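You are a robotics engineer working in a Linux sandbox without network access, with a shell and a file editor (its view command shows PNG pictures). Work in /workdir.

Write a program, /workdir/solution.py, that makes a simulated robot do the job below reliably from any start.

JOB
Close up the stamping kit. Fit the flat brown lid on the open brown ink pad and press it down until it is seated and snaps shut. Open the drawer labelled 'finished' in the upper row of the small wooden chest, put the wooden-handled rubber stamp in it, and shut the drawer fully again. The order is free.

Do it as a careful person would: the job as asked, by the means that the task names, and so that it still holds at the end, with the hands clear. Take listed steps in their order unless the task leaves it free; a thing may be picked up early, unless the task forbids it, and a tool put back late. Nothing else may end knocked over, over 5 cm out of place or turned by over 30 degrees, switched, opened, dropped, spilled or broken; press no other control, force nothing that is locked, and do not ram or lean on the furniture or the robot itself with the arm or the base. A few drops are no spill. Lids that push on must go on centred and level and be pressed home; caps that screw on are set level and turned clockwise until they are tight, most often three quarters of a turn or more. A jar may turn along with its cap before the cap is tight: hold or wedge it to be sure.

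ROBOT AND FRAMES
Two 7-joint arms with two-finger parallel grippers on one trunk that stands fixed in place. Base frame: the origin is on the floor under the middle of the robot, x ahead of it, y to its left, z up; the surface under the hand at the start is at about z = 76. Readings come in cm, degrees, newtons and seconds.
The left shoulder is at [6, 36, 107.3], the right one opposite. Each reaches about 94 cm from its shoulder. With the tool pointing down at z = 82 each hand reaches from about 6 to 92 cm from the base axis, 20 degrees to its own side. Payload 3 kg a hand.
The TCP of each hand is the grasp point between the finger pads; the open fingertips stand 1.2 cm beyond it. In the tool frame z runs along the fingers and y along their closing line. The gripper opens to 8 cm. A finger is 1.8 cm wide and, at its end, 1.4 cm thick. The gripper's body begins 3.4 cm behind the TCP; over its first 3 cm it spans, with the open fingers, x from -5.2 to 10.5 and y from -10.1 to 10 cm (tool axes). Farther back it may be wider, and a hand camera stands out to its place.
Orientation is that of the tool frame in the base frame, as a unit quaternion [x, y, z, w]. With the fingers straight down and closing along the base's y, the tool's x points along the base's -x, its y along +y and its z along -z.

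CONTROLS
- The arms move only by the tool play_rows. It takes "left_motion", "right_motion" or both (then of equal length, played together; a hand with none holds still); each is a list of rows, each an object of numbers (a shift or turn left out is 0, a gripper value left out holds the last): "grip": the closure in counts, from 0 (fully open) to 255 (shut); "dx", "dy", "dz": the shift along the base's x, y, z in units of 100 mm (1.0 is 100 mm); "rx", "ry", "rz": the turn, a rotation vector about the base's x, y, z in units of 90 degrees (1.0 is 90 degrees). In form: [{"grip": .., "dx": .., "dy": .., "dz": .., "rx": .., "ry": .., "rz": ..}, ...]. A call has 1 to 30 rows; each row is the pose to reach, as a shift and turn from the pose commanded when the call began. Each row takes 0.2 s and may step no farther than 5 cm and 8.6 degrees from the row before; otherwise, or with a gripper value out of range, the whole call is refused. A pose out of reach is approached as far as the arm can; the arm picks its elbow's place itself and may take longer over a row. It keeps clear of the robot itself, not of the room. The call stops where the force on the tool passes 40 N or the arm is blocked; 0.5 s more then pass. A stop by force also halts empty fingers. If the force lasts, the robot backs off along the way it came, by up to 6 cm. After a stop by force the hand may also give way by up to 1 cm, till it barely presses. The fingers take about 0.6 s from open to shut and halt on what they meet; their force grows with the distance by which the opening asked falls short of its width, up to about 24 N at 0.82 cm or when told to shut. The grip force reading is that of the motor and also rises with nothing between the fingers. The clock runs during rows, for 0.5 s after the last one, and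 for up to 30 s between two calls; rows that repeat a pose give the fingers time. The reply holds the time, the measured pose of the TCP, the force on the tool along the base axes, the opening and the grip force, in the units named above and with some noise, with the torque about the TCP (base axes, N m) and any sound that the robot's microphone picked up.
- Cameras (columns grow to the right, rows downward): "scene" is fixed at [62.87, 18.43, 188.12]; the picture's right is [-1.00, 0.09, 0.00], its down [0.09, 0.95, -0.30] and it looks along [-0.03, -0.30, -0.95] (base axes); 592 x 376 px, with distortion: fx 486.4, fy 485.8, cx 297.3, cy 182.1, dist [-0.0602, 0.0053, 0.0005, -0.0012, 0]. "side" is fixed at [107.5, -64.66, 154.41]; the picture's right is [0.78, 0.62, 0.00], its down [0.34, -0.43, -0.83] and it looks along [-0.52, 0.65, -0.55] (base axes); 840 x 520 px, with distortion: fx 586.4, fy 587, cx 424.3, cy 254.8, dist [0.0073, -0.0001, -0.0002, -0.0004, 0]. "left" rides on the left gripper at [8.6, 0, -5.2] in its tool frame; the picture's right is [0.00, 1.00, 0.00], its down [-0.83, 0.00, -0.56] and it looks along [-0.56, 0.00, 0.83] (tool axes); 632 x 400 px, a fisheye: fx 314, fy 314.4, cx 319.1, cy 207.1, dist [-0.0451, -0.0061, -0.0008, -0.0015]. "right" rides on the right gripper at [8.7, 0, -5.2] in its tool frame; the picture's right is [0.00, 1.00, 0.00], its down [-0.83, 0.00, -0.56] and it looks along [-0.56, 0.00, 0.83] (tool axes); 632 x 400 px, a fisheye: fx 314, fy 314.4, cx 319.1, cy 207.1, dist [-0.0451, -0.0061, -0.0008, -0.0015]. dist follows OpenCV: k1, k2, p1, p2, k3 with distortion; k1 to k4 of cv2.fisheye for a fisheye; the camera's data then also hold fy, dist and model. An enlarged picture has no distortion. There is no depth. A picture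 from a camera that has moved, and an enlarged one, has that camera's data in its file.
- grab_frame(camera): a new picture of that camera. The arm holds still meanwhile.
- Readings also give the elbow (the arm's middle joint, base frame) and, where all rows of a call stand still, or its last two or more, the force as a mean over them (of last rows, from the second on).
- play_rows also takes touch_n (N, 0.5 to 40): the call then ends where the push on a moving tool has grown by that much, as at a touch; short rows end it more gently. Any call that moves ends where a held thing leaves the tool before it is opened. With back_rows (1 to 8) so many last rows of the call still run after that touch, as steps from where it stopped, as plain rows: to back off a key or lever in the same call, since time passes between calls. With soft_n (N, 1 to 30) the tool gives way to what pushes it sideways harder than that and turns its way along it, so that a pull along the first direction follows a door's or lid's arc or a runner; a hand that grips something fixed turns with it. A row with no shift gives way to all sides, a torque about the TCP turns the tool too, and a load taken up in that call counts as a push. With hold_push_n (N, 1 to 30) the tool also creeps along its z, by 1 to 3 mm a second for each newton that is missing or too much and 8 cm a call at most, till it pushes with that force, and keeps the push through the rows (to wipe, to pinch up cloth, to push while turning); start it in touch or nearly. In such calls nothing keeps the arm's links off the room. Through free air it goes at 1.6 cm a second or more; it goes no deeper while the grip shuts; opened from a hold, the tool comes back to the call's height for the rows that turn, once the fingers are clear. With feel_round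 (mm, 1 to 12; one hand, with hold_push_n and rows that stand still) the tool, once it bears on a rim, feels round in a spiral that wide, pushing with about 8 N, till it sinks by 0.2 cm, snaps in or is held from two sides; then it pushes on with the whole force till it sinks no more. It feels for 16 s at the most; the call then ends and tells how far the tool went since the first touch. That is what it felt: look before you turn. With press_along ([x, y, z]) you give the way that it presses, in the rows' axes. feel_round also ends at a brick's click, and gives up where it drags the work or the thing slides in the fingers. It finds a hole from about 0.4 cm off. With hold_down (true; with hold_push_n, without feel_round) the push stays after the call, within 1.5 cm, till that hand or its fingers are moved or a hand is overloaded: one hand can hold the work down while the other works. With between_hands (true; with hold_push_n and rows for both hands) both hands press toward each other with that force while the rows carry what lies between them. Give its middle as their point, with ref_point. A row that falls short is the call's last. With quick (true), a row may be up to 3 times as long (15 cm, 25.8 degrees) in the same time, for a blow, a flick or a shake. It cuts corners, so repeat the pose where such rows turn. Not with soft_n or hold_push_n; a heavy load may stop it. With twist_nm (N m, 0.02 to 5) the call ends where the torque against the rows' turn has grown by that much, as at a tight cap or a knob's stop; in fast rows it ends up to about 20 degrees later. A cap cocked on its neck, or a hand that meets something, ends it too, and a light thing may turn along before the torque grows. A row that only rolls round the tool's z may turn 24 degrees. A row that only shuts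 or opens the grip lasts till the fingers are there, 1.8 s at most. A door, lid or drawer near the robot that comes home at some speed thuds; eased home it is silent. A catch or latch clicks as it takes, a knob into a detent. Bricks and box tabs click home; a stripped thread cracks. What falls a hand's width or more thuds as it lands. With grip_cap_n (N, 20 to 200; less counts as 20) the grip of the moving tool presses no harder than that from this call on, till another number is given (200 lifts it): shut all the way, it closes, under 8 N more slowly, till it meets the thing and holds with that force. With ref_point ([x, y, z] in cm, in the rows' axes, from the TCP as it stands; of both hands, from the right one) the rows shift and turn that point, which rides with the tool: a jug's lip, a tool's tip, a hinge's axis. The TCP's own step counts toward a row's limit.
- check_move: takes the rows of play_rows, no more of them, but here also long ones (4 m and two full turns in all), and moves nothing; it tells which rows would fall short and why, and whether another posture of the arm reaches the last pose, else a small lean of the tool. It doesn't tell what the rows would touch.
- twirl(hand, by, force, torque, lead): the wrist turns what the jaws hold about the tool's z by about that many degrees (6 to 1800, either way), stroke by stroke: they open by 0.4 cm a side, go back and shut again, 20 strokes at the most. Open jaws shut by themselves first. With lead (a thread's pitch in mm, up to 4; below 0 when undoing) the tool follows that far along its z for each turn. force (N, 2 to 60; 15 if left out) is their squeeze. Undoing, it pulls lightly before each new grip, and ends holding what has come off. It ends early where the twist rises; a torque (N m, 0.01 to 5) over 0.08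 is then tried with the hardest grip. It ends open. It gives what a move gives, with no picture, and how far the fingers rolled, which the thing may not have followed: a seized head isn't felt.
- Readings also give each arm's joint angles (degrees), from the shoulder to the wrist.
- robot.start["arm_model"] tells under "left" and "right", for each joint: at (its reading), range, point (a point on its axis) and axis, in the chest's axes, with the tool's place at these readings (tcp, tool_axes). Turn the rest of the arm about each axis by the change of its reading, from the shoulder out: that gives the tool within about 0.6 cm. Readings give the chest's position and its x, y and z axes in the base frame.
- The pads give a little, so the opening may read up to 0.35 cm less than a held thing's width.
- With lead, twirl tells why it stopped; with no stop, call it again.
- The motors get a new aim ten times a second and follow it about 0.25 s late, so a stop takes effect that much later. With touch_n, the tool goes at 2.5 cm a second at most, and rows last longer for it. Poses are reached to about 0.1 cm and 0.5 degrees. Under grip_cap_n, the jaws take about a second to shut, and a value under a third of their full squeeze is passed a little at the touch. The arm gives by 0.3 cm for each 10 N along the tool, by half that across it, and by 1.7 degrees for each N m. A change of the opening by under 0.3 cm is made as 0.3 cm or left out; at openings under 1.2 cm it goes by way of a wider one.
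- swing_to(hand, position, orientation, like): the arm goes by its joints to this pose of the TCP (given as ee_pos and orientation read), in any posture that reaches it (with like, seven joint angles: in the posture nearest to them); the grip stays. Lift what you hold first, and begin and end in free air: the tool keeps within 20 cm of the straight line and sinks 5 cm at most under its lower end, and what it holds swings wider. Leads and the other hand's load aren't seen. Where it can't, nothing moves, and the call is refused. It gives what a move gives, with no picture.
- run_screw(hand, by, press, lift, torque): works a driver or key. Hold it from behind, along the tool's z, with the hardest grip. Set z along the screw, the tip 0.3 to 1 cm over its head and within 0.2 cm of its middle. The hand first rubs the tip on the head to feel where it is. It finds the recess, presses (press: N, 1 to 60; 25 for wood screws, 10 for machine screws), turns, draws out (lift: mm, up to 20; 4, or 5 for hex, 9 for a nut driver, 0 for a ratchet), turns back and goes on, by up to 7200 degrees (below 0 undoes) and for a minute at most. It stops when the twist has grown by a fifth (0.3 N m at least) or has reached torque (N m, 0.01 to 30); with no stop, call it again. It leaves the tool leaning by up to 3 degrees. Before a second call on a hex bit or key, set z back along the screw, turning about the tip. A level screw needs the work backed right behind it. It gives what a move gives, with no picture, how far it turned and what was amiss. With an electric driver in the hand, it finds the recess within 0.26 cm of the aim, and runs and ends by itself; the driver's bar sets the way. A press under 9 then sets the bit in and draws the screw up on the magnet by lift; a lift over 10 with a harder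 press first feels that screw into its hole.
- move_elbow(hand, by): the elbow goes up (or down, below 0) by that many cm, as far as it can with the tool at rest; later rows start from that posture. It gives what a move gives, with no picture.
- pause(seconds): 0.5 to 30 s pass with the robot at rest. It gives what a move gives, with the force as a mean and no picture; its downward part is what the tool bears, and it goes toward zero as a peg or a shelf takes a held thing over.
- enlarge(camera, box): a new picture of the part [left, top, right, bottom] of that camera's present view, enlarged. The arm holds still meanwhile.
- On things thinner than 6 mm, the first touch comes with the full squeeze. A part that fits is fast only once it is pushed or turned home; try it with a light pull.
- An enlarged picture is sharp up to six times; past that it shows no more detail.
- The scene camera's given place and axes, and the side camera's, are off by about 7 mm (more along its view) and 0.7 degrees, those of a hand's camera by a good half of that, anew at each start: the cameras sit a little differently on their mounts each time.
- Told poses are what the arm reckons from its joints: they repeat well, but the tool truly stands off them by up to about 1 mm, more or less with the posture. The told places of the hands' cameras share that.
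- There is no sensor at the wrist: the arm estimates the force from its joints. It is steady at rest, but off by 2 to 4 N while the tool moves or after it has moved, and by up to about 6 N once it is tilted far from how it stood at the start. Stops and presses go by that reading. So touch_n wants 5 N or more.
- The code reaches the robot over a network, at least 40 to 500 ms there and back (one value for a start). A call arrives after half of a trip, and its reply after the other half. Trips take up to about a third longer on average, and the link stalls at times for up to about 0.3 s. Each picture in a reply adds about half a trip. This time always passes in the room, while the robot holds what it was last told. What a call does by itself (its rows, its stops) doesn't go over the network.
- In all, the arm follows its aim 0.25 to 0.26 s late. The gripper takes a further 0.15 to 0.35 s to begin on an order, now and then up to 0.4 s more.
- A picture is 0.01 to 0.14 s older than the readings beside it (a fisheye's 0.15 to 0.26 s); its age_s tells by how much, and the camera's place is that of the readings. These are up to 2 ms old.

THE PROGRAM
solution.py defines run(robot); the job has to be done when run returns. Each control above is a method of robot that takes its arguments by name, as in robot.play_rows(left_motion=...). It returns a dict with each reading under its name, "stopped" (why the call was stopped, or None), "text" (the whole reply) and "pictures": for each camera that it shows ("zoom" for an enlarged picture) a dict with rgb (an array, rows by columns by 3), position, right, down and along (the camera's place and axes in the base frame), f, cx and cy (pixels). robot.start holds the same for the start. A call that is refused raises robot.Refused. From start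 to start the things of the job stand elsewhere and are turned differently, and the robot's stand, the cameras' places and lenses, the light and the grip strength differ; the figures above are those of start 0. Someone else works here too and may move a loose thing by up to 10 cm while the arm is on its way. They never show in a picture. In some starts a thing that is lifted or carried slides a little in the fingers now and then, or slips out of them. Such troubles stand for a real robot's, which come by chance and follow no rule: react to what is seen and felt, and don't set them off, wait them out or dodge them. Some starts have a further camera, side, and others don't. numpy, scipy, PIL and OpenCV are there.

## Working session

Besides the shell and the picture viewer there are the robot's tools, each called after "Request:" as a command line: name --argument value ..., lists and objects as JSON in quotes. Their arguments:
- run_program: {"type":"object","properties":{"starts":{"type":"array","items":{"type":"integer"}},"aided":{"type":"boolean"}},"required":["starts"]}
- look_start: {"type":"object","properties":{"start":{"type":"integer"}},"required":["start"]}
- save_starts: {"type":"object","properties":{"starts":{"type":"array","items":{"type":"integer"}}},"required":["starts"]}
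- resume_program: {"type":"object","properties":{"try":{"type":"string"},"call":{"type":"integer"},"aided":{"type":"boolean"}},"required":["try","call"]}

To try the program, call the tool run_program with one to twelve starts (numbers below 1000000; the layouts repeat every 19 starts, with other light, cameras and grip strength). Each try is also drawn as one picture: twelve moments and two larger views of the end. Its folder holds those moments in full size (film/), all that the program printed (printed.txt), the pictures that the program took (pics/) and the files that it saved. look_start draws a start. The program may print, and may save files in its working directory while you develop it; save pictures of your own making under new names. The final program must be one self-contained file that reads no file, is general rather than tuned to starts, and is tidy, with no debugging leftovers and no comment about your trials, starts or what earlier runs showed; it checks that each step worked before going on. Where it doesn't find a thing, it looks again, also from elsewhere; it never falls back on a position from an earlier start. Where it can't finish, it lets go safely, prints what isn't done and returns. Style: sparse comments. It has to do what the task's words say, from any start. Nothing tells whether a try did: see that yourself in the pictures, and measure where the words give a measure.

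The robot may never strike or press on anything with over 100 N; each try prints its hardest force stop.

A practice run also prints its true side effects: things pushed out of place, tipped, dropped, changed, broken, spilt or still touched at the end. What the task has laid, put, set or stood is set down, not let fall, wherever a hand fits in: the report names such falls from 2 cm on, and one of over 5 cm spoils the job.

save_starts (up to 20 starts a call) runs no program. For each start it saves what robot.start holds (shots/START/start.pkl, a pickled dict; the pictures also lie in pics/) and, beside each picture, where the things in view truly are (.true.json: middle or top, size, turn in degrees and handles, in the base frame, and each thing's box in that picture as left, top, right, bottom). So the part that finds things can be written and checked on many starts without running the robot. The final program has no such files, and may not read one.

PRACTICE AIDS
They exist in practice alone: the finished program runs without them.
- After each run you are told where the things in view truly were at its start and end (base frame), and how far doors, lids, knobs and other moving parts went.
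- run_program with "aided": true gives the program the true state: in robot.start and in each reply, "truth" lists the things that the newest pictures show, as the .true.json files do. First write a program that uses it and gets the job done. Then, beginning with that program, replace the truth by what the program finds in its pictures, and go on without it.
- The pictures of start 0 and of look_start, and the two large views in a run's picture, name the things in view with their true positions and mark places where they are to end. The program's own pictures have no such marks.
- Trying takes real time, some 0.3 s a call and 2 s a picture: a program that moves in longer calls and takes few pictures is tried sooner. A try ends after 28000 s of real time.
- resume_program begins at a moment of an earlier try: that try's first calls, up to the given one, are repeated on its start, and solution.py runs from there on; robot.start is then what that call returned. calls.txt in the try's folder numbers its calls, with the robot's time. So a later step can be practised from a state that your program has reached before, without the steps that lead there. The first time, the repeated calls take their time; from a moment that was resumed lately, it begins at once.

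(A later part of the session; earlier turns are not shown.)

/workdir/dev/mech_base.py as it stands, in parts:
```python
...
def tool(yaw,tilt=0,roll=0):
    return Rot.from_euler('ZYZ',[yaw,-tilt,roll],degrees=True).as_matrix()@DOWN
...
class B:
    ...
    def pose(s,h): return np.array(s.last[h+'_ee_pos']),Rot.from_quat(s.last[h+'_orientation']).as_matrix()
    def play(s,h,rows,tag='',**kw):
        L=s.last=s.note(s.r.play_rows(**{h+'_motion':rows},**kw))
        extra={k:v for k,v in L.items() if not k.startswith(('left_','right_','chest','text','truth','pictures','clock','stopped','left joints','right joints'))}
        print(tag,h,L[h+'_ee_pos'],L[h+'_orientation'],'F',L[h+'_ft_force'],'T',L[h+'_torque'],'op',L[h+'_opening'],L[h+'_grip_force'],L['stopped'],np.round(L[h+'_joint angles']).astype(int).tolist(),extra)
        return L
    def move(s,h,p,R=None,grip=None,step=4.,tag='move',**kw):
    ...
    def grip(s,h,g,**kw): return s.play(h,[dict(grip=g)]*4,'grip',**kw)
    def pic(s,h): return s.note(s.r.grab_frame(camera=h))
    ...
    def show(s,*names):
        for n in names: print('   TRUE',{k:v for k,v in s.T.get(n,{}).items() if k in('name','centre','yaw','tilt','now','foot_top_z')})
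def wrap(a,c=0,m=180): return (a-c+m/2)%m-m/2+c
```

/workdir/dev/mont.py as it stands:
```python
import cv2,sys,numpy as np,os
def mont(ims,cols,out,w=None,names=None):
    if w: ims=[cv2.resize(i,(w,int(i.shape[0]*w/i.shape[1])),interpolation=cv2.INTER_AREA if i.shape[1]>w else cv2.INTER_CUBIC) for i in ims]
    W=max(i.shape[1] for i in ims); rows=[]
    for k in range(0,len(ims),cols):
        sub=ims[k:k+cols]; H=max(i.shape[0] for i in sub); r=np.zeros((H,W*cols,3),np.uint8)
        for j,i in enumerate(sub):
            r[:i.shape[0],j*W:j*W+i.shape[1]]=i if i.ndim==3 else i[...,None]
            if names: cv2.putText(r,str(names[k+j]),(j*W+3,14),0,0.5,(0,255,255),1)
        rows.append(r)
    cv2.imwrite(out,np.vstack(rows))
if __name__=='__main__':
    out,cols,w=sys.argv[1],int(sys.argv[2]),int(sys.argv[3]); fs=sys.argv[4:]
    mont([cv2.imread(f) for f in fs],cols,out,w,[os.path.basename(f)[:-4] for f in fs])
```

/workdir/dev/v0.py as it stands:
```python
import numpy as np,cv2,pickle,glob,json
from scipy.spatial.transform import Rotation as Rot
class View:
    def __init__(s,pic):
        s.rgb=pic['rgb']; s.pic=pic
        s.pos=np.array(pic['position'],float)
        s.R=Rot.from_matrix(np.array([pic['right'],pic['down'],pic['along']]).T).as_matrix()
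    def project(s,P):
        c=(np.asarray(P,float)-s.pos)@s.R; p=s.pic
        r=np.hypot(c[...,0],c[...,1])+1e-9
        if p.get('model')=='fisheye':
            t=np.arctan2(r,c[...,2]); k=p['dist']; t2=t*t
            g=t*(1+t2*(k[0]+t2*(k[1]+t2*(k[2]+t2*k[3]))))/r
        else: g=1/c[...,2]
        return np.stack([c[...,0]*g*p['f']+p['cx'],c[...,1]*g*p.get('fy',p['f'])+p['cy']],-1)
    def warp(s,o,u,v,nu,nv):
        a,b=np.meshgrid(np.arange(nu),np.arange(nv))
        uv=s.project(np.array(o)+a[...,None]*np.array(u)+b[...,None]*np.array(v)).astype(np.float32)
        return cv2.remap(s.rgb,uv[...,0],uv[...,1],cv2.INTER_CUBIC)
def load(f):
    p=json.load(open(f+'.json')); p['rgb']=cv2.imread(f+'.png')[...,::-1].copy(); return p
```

View /workdir/tmp/a.png

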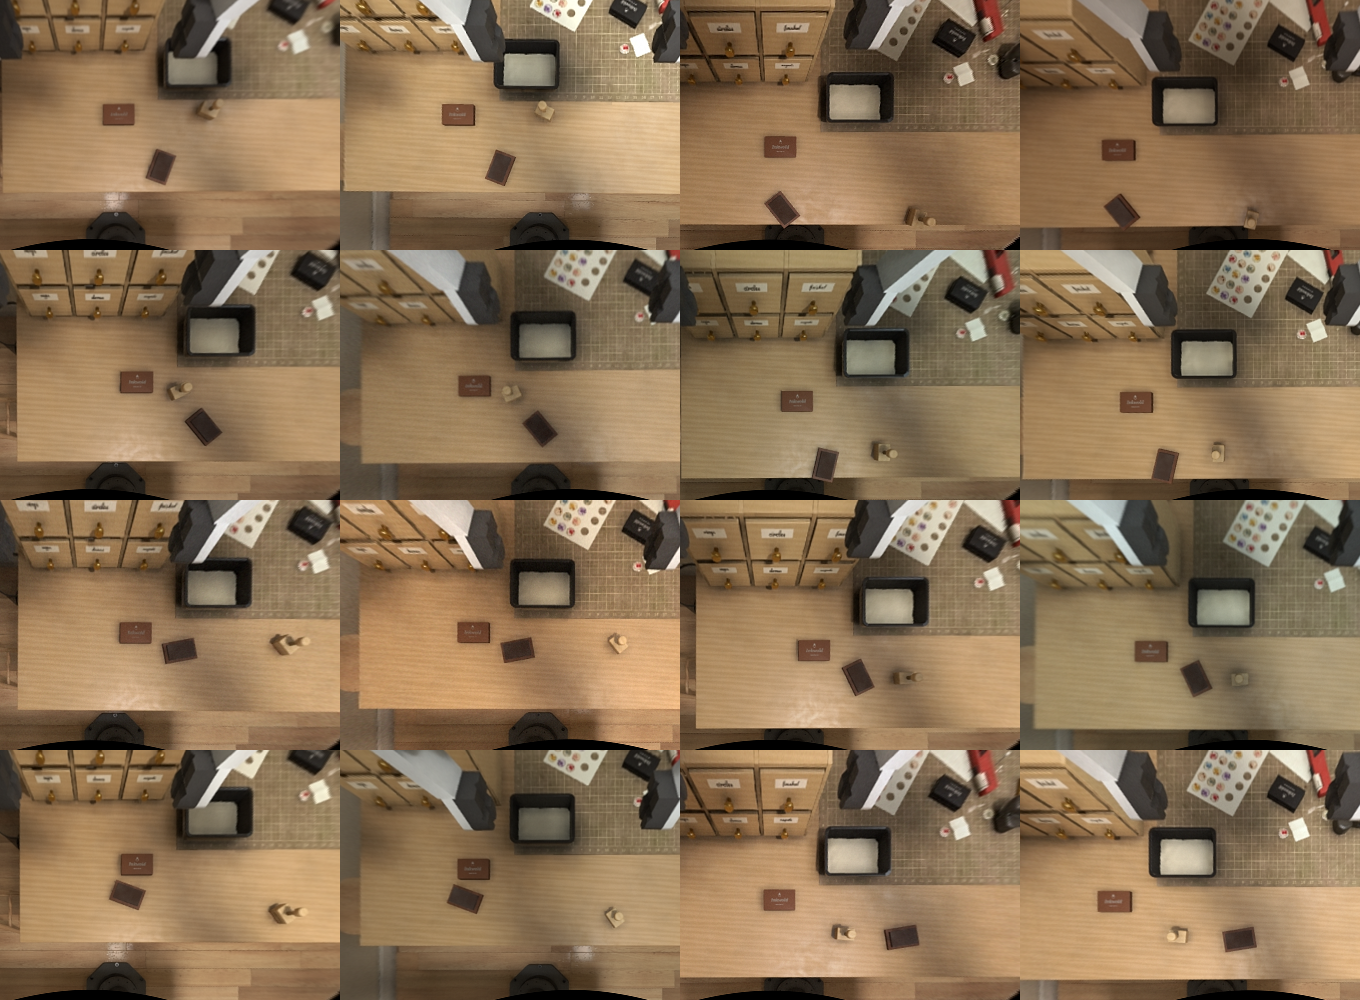

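```bash
cd /workdir; sed -i "1a import builtins\n_L=open('log.txt','w')\ndef print(*a): builtins.print(*a,file=_L,flush=True)" dev/mech_base.py; cat dev/mech_base.py > solution.py; cat >> solution.py <<'E'
def run(robot):
    b=B(robot); h='right'
    mode={-81:0,75:1,-54:2}[int(b.T['dye ink pad']['yaw'])]
    b.move('left',[40,42,120])
    k=np.array(b.T['finished drawer']['handles'][0])
    b.move(h,k+[-17,1.3,-7],tool(90)); b.pic(h); b.pic('scene')
    lid=b.T['ink pad lid']; pad=b.T['dye ink pad']
    ly=wrap(lid['yaw'],45); py=wrap(pad['yaw'],60)
    c=np.array(lid['centre'])
    b.move(h,[c[0],c[1],82],tool(ly))
    b.move(h,[c[0],c[1],77.4],step=1); b.grip(h,255)
    b.move(h,[c[0],c[1],81],step=1.5)
    for o in (0.55,0.4,0.3,0.2,0.1):
        c=np.array(b.T['dye ink pad']['centre']); py=wrap(b.T['dye ink pad']['yaw'],60); R=tool(py+(o*14 if mode==2 else 0))
        off=R[:,mode]*o if mode<2 else 0
        b.move(h,np.array([c[0],c[1],79.5])+off,R,step=3)
        b.move(h,np.array([c[0],c[1],79.2])+off,R,step=3); b.pic(h)
        print('OFFSET',mode,o); b.show('ink pad lid','dye ink pad')
        b.move(h,np.array([c[0],c[1],77.3])+off,R,step=.15,touch_n=6,tag='seat')
        for f in (10,24):
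            L=b.play(h,[dict(dx=0)]*8,'press%d'%f,hold_push_n=f)
            if 'heard' in L: break
        b.pic(h); b.show('ink pad lid','dye ink pad')
        if 'heard' in L: break
        p,_=b.pose(h); b.move(h,p+[0,0,2],step=1); b.pic(h)
    b.grip(h,0); p,_=b.pose(h); b.move(h,p+[0,0,6]); b.pic(h); b.show('ink pad lid','dye ink pad')
E
```

```text
(no output)
```

Request:
run_program --starts '[3,5,17]' --aided true

```text
start 3: the program ran to its end; ended at 54 s after 35 calls; force stops 0; side effects: dye pad was pushed out of place; picture: runs/005_start3/film.png
truly, at the start (base frame, cm): dye ink pad middle [43.9, -21.3, 76.6], turned -81.0 degrees; finished drawer middle [80.1, 13.7, 89.1], slid to 0.0 (shut 0.0, open 12.0); rubber stamp middle [44.9, -3.8, 78.9], turned -95.0 degrees
truly, at the end (base frame, cm): dye ink pad middle [52.0, -34.5, 76.6], turned -13.0 degrees; finished drawer middle [80.1, 13.7, 89.1], slid to 0.0 (shut 0.0, open 12.0); rubber stamp middle [43.6, -34.0, 78.9], turned 4.0 degrees; ink pad lid middle [52.0, -34.5, 77.3], turned 167.0 degrees; picture bottle cap middle [75.3, -34.2, 76.4], turned -50.0 degrees; small tissue middle [76.5, -38.9, 76.3], its own corners [[72.9, -37.9, 76.2], [74.6, -42.1, 76.2], [80.1, -39.9, 76.2], [78.4, -35.7, 76.2]], 100% lying open; picture bottle cap middle [80.7, -47.1, 76.4], turned -45.0 degrees; powder tray middle [67.5, -6.2, 78.3], turned -90.0 degrees; circle punch middle [78.3, -54.3, 78.7], turned 78.0 degrees; ink pad lid middle [86.2, -34.8, 77.5], turned 59.0 degrees; embossing ink pad middle [86.2, -34.8, 76.8], turned 59.0 degrees; punch lever middle [78.8, -57.2, 79.7], turned to -0.0 degrees (shut 0.0, open 14.0); ceramic tile middle [68.0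, -66.0, 76.5], turned -87.0 degrees; cutting mat middle [90.1, -35.0, 76.1], turned -90.0 degrees; blank bottle cap middle [83.7, -57.2, 77.6], turned -90.0 degrees; lighter safety switch middle [92.8, -42.3, 77.2], slid to 0.0 (shut 0.0, open 0.5)
truly, parts that move: finished drawer slides from 0 (shut) to 120 (open) mm: 0 at the start, 0 to 0 on the way, 0 at the end; magnets drawer slides from 0 (shut) to 120 (open) mm: 0 at the start, 0 to 0 on the way, 0 at the end; domes drawer slides from 0 (shut) to 120 (open) mm: 0 at the start, 0 to 0 on the way, 0 at the end; circles drawer slides from 0 (shut) to 120 (open) mm: 0 at the start, 0 to 0 on the way, 0 at the end; caps drawer slides from 0 (shut) to 120 (open) mm: 0 at the start, 0 to 0 on the way, 0 at the end; rings drawer slides from 0 (shut) to 120 (open) mm: 0 at the start, 0 to 0 on the way, 0 at the end; punch lever turns from 0 (shut) to 14 (open) degrees: -0 at the start, -0 to -0 on the way, -0 at the end; lighter safety switch slides from 0 (shut) to 5 (open) mm: 0 at the start, 0 to 0 on the way, 0 at the end

start 5: the program ran to its end; ended at 72 s after 44 calls; force stops 0; side effects: none; picture: runs/005_start5/film.png
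truly, at the start (base frame, cm): dye ink pad middle [41.0, -7.1, 76.6], turned 75.0 degrees; finished drawer middle [80.1, 8.7, 89.1], slid to 0.0 (shut 0.0, open 12.0); rubber stamp middle [40.5, -20.9, 78.9], turned -90.0 degrees
truly, at the end (base frame, cm): dye ink pad middle [40.4, -6.8, 76.6], turned 75.0 degrees; finished drawer middle [80.1, 8.7, 89.1], slid to 0.0 (shut 0.0, open 12.0); rubber stamp middle [40.5, -20.9, 78.9], turned -90.0 degrees; ink pad lid middle [40.4, -6.8, 77.3], turned -105.0 degrees; powder tray middle [67.5, -11.2, 78.3], turned -90.0 degrees; magnets drawer middle [80.1, 8.7, 79.5], slid to 0.0 (shut 0.0, open 12.0)
truly, parts that move: finished drawer slides from 0 (shut) to 120 (open) mm: 0 at the start, 0 to 0 on the way, 0 at the end; magnets drawer slides from 0 (shut) to 120 (open) mm: 0 at the start, 0 to 0 on the way, 0 at the end; domes drawer slides from 0 (shut) to 120 (open) mm: 0 at the start, 0 to 0 on the way, 0 at the end; circles drawer slides from 0 (shut) to 120 (open) mm: 0 at the start, 0 to 0 on the way, 0 at the end; caps drawer slides from 0 (shut) to 120 (open) mm: 0 at the start, 0 to 0 on the way, 0 at the end; rings drawer slides from 0 (shut) to 120 (open) mm: 0 at the start, 0 to 0 on the way, 0 at the end

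start 17: the program ran to its end; ended at 37 s after 27 calls; force stops 0; side effects: none; picture: runs/005_start17/film.png
truly, at the start (base frame, cm): dye ink pad middle [50.5, -6.4, 76.6], turned -54.0 degrees; finished drawer middle [85.1, 3.7, 89.1], slid to 0.0 (shut 0.0, open 12.0); rubber stamp middle [49.6, -32.6, 78.9], turned -89.0 degrees
truly, at the end (base frame, cm): dye ink pad middle [50.4, -6.5, 76.6], turned -53.0 degrees; finished drawer middle [85.1, 3.7, 89.1], slid to 0.0 (shut 0.0, open 12.0); rubber stamp middle [49.6, -32.6, 78.9], turned -89.0 degrees; ink pad lid middle [50.4, -6.5, 77.3], turned -48.0 degrees; powder tray middle [72.5, -16.2, 78.3], turned -90.0 degrees; magnets drawer middle [85.1, 3.7, 79.5], slid to 0.0 (shut 0.0, open 12.0); domes drawer middle [85.1, 16.5, 79.5], slid to 0.0 (shut 0.0, open 12.0); circles drawer middle [85.1, 16.5, 89.1], slid to 0.0 (shut 0.0, open 12.0)
truly, parts that move: finished drawer slides from 0 (shut) to 120 (open) mm: 0 at the start, 0 to 0 on the way, 0 at the end; magnets drawer slides from 0 (shut) to 120 (open) mm: 0 at the start, 0 to 0 on the way, 0 at the end; domes drawer slides from 0 (shut) to 120 (open) mm: 0 at the start, 0 to 0 on the way, 0 at the end; circles drawer slides from 0 (shut) to 120 (open) mm: 0 at the start, 0 to 0 on the way, 0 at the end; caps drawer slides from 0 (shut) to 120 (open) mm: 0 at the start, 0 to 0 on the way, 0 at the end; rings drawer slides from 0 (shut) to 120 (open) mm: 0 at the start, 0 to 0 on the way, 0 at the end
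```

```bash
cd /workdir; for s in 3 5 17; do echo == $s; sed -n '/OFFSET/,$p' runs/005_start$s/log.txt | grep -v '^move' | sed -E "s/stopped in row [0-9]+.*got/TOUCH/; s/\[[-0-9, ]+\] \{/{/; s/'name': //; s/ right / /; s/'(centre|foot_top_z)': //g; s/\] \[[-0-9., ]+\] F/] F/" | cut -c1-140; done
```

```text
== 3
OFFSET 0 0.55
   TRUE {'ink pad lid', [86.2, -34.8, 77.5], 'yaw': 59.0, 'tilt': 0, [76.9, 78.0]}
   TRUE {'dye ink pad', [46.2, -29.7, 76.6], 'yaw': -54.0, 'tilt': 0, [76.0, 77.3]}
seat [43.98, -21.94, 79.73] F [-0.1, 1.0, 3.5] T [-0.18, 0.16, 0.09] op 5.97 35.6 TOUCH {}
press10 [43.95, -21.97, 79.72] F [0.9, 1.8, 9.8] T [-0.21, 0.32, 0.0] op 5.97 35.9 None {}
press24 [44.0, -21.96, 79.68] F [-0.6, 0.9, 22.7] T [-0.3, 0.57, -0.13] op 5.97 35.6 None {}
   TRUE {'ink pad lid', [86.2, -34.8, 77.5], 'yaw': 59.0, 'tilt': 0, [76.9, 78.0]}
   TRUE {'dye ink pad', [46.3, -29.8, 76.6], 'yaw': -52.0, 'tilt': 0, [76.0, 77.3]}
OFFSET 0 0.4
   TRUE {'ink pad lid', [86.2, -34.8, 77.5], 'yaw': 59.0, 'tilt': 0, [76.9, 78.0]}
   TRUE {'dye ink pad', [51.9, -34.6, 76.6], 'yaw': -13.0, 'tilt': 0, [76.0, 77.3]}
seat [46.72, -30.18, 79.71] F [-1.3, 0.4, 4.4] T [-0.27, -0.15, 0.18] op 5.97 35.4 TOUCH {}
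press10 [46.72, -30.17, 79.7] F [-0.8, -1.4, 11.7] T [-0.29, -0.07, -0.03] op 5.97 35.9 None {}
press24 [46.74, -30.13, 79.63] F [-3.7, -0.3, 24.7] T [-0.86, 0.21, -0.01] op 5.98 36.4 None {}
   TRUE {'ink pad lid', [86.2, -34.8, 77.5], 'yaw': 59.0, 'tilt': 0, [76.9, 78.0]}
   TRUE {'dye ink pad', [52.0, -34.6, 76.6], 'yaw': -13.0, 'tilt': 0, [76.0, 77.3]}
OFFSET 0 0.3
   TRUE {'ink pad lid', [86.2, -34.8, 77.5], 'yaw': 59.0, 'tilt': 0, [76.9, 78.0]}
   TRUE {'dye ink pad', [52.0, -34.6, 76.6], 'yaw': -13.0, 'tilt': 0, [76.0, 77.3]}
seat [51.75, -34.51, 78.24] F [0.3, 0.1, 2.1] T [-0.15, 0.08, 0.12] op 5.98 36.1 TOUCH {}
press10 [51.91, -34.57, 78.07] F [-0.9, -2.4, 8.5] T [-0.16, -0.61, 0.28] op 5.98 36.5 None {'heard': 'snap'}
   TRUE {'ink pad lid', [86.2, -34.8, 77.5], 'yaw': 59.0, 'tilt': 0, [76.9, 78.0]}
   TRUE {'dye ink pad', [52.0, -34.6, 76.7], 'yaw': -13.0, 'tilt': 0, [76.0, 77.3]}
grip [51.93, -34.58, 78.11] F [0.0, -0.4, -0.7] T [0.16, -0.18, 0.24] op 7.98 0.0 None {}
   TRUE {'ink pad lid', [86.2, -34.8, 77.5], 'yaw': 59.0, 'tilt': 0, [76.9, 78.0]}
   TRUE {'dye ink pad', [52.0, -34.5, 76.6], 'yaw': -13.0, 'tilt': 0, [76.0, 77.3]}
== 5
OFFSET 1 0.55
   TRUE {'ink pad lid', [40.4, -7.0, 78.4], 'yaw': -105.0, 'tilt': 0, [77.9, 79.0]}
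   TRUE {'dye ink pad', [41.0, -7.1, 76.6], 'yaw': 75.0, 'tilt': 0, [76.0, 77.3]}
seat [40.48, -6.95, 78.63] F [-0.2, 1.2, 0.9] T [-0.21, -0.15, -0.2] op 5.97 34.6 TOUCH {}
press10 [40.6, -6.82, 78.56] F [-0.2, 0.6, 10.1] T [-0.18, -0.54, -0.25] op 5.97 34.7 None {}
press24 [40.7, -6.73, 78.43] F [-2.4, 1.1, 24.2] T [-0.45, -0.8, -0.28] op 5.95 35.0 None {}
   TRUE {'ink pad lid', [40.7, -6.7, 77.7], 'yaw': -105.0, 'tilt': 2, [77.0, 78.3]}
   TRUE {'dye ink pad', [41.2, -7.0, 76.6], 'yaw': 75.0, 'tilt': 0, [76.0, 77.3]}
OFFSET 1 0.4
   TRUE {'ink pad lid', [40.7, -7.0, 78.4], 'yaw': -105.0, 'tilt': 1, [77.8, 78.9]}
   TRUE {'dye ink pad', [41.1, -7.1, 76.6], 'yaw': 75.0, 'tilt': 0, [76.0, 77.3]}
seat [40.72, -6.96, 78.0] F [0.2, 1.0, -0.1] T [-0.01, -0.18, -0.3] op 5.95 34.6 TOUCH {}
press10 [40.75, -6.91, 77.96] F [-0.7, -0.2, 11.8] T [-0.02, -0.08, -0.27] op 5.95 34.9 None {}
press24 [40.8, -6.81, 77.96] F [-2.6, 0.5, 23.9] T [-0.12, -0.09, -0.33] op 5.95 34.8 None {}
   TRUE {'ink pad lid', [40.8, -6.8, 77.2], 'yaw': -105.0, 'tilt': 0, [76.6, 77.7]}
   TRUE {'dye ink pad', [41.1, -7.0, 76.6], 'yaw': 75.0, 'tilt': 0, [76.0, 77.3]}
OFFSET 1 0.3
   TRUE {'ink pad lid', [40.8, -7.0, 78.5], 'yaw': -105.0, 'tilt': 1, [77.9, 79.1]}
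   TRUE {'dye ink pad', [41.1, -7.1, 76.6], 'yaw': 75.0, 'tilt': 0, [76.0, 77.3]}
seat [40.8, -7.01, 78.11] F [-0.4, 0.9, 0.5] T [-0.31, -0.16, -0.32] op 5.95 34.9 TOUCH {}
press10 [40.86, -6.93, 77.97] F [-0.4, 0.7, 9.6] T [-0.41, 0.11, -0.19] op 5.95 34.9 None {}
press24 [40.93, -6.85, 77.92] F [-0.5, -0.7, 24.2] T [-0.48, 0.2, -0.18] op 5.95 34.2 None {}
   TRUE {'ink pad lid', [40.9, -6.9, 77.2], 'yaw': -105.0, 'tilt': 0, [76.6, 77.8]}
   TRUE {'dye ink pad', [41.1, -7.0, 76.6], 'yaw': 75.0, 'tilt': 0, [76.0, 77.3]}
OFFSET 1 0.2
   TRUE {'ink pad lid', [40.9, -7.0, 78.4], 'yaw': -105.0, 'tilt': 0, [77.9, 79.0]}
   TRUE {'dye ink pad', [41.1, -7.1, 76.6], 'yaw': 75.0, 'tilt': 0, [76.0, 77.3]}
seat [40.97, -7.03, 78.16] F [-1.5, 1.0, 1.6] T [-0.14, -0.25, -0.22] op 5.95 34.5 TOUCH {}
press10 [40.94, -7.01, 77.98] F [-2.8, -0.5, 11.1] T [-0.14, -0.14, -0.22] op 5.95 34.6 None {'heard': 'snap'}
   TRUE {'ink pad lid', [41.0, -7.0, 77.2], 'yaw': -105.0, 'tilt': 0, [76.7, 77.8]}
   TRUE {'dye ink pad', [41.0, -7.0, 76.6], 'yaw': 75.0, 'tilt': 0, [76.0, 77.3]}
grip [40.94, -6.99, 78.0] F [-0.8, 0.9, 0.7] T [-0.14, -0.24, -0.18] op 7.95 0.1 None {}
   TRUE {'ink pad lid', [40.4, -6.8, 77.3], 'yaw': -105.0, 'tilt': 0, [76.7, 77.8]}
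   TRUE {'dye ink pad', [40.4, -6.8, 76.6], 'yaw': 75.0, 'tilt': 0, [76.0, 77.3]}
== 17
OFFSET 2 0.55
   TRUE {'ink pad lid', [50.6, -6.4, 78.3], 'yaw': -46.0, 'tilt': 0, [77.7, 78.9]}
   TRUE {'dye ink pad', [50.5, -6.4, 76.6], 'yaw': -54.0, 'tilt': 0, [76.0, 77.3]}
seat [50.53, -6.42, 78.74] F [-0.5, -0.1, 2.3] T [0.19, 0.02, 0.16] op 5.98 30.9 TOUCH {}
press10 [50.58, -6.39, 78.7] F [-1.3, 0.2, 9.9] T [0.22, -0.02, 0.17] op 5.98 30.8 None {}
press24 [50.67, -6.3, 78.41] F [-3.6, 0.4, 23.8] T [-0.31, 0.27, 0.18] op 5.98 30.8 None {}
   TRUE {'ink pad lid', [50.7, -6.3, 77.5], 'yaw': -46.0, 'tilt': 4, [76.7, 78.4]}
   TRUE {'dye ink pad', [50.6, -6.4, 76.6], 'yaw': -54.0, 'tilt': 0, [76.0, 77.3]}
OFFSET 2 0.4
   TRUE {'ink pad lid', [50.4, -6.5, 78.3], 'yaw': -47.0, 'tilt': 3, [77.5, 79.1]}
   TRUE {'dye ink pad', [50.4, -6.5, 76.6], 'yaw': -53.0, 'tilt': 0, [76.0, 77.3]}
seat [50.43, -6.4, 78.38] F [-0.6, 0.7, 2.4] T [0.09, 0.1, -0.05] op 5.98 31.2 TOUCH {}
press10 [50.43, -6.43, 78.2] F [-1.2, 0.2, 9.7] T [0.22, 0.22, -0.01] op 5.98 31.7 None {}
press24 [50.49, -6.38, 78.07] F [-5.8, -1.0, 23.6] T [0.01, 0.11, 0.01] op 5.98 30.8 None {'heard': 'snap'}
   TRUE {'ink pad lid', [50.5, -6.4, 77.2], 'yaw': -47.0, 'tilt': 0, [76.7, 77.8]}
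   TRUE {'dye ink pad', [50.5, -6.4, 76.6], 'yaw': -53.0, 'tilt': 0, [76.0, 77.3]}
grip [50.51, -6.4, 78.1] F [-0.6, 0.8, -0.8] T [0.05, 0.08, 0.0] op 7.98 0.1 None {}
   TRUE {'ink pad lid', [50.4, -6.5, 77.3], 'yaw': -48.0, 'tilt': 0, [76.7, 77.8]}
   TRUE {'dye ink pad', [50.4, -6.5, 76.6], 'yaw': -53.0, 'tilt': 0, [76.0, 77.3]}
```

```bash
cd /workdir
ls runs/005_start3/film | head -20 | tr '\n' ' '; python3 dev/mont.py tmp/a.png 3 400 $(ls runs/005_start3/film/* | sed -n 3,5p)
```

```text
00_0s.png 01_6s.png 02_7s.png 03_12s.png 04_17s.png 05_23s.png 06_23s.png 07_29s.png 08_34s.png 09_43s.png 10_49s.png 11_54s.png 
```

View /workdir/tmp/a.png

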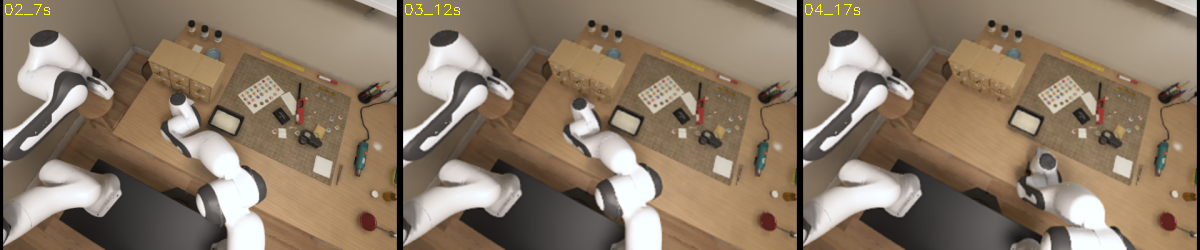

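```bash
cd /workdir; cat > dev/t2.py <<'E'
import sys; sys.path.insert(0,'/workdir/dev')
from v0 import *; from mont import mont
ims=[]
def feats(rgb):
    l=np.log(cv2.GaussianBlur(rgb.astype(np.float32),(0,0),0.8)+6)
    return l[...,1],l[...,0]-l[...,1],l[...,1]-l[...,2]
def sh(a):
    lo,hi=np.percentile(a,[1,99]); return np.clip((a-lo)/(hi-lo)*255,0,255).astype(np.uint8)
for s,i in [(15,11),(11,11),(1,7),(15,8),(12,9),(2,9)]:
    D=pickle.load(open(f'/workdir/runs/004_start{s}/data.pkl','rb'))
    rgb=D[i]['pic']['rgb']; rgb=rgb[110:300,225:415] if i!=8 else rgb[150:260,265:375]
    ims.append([rgb[...,::-1]]+[cv2.cvtColor(sh(f),cv2.COLOR_GRAY2BGR) for f in feats(rgb)])
    print([np.round(np.percentile(f,[1,50,99]),2).tolist() for f in feats(rgb)])
mont([ims[j][i] for i in range(4) for j in range(6)],6,'/workdir/tmp/a.png',230)
E
python3 dev/t2.py
```

```text
[[3.18, 4.31, 5.02], [0.09, 0.15, 0.36], [0.09, 0.25, 0.38]]
[[3.02, 4.22, 4.78], [0.17, 0.23, 0.44], [0.13, 0.28, 0.44]]
[[3.4, 4.32, 5.09], [0.17, 0.35, 0.49], [0.14, 0.33, 0.45]]
[[3.89, 4.46, 4.95], [0.1, 0.15, 0.21], [0.25, 0.29, 0.44]]
[[3.92, 4.4, 4.88], [0.21, 0.28, 0.35], [0.29, 0.37, 0.53]]
[[4.13, 4.48, 5.09], [0.23, 0.3, 0.35], [0.29, 0.37, 0.49]]
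```

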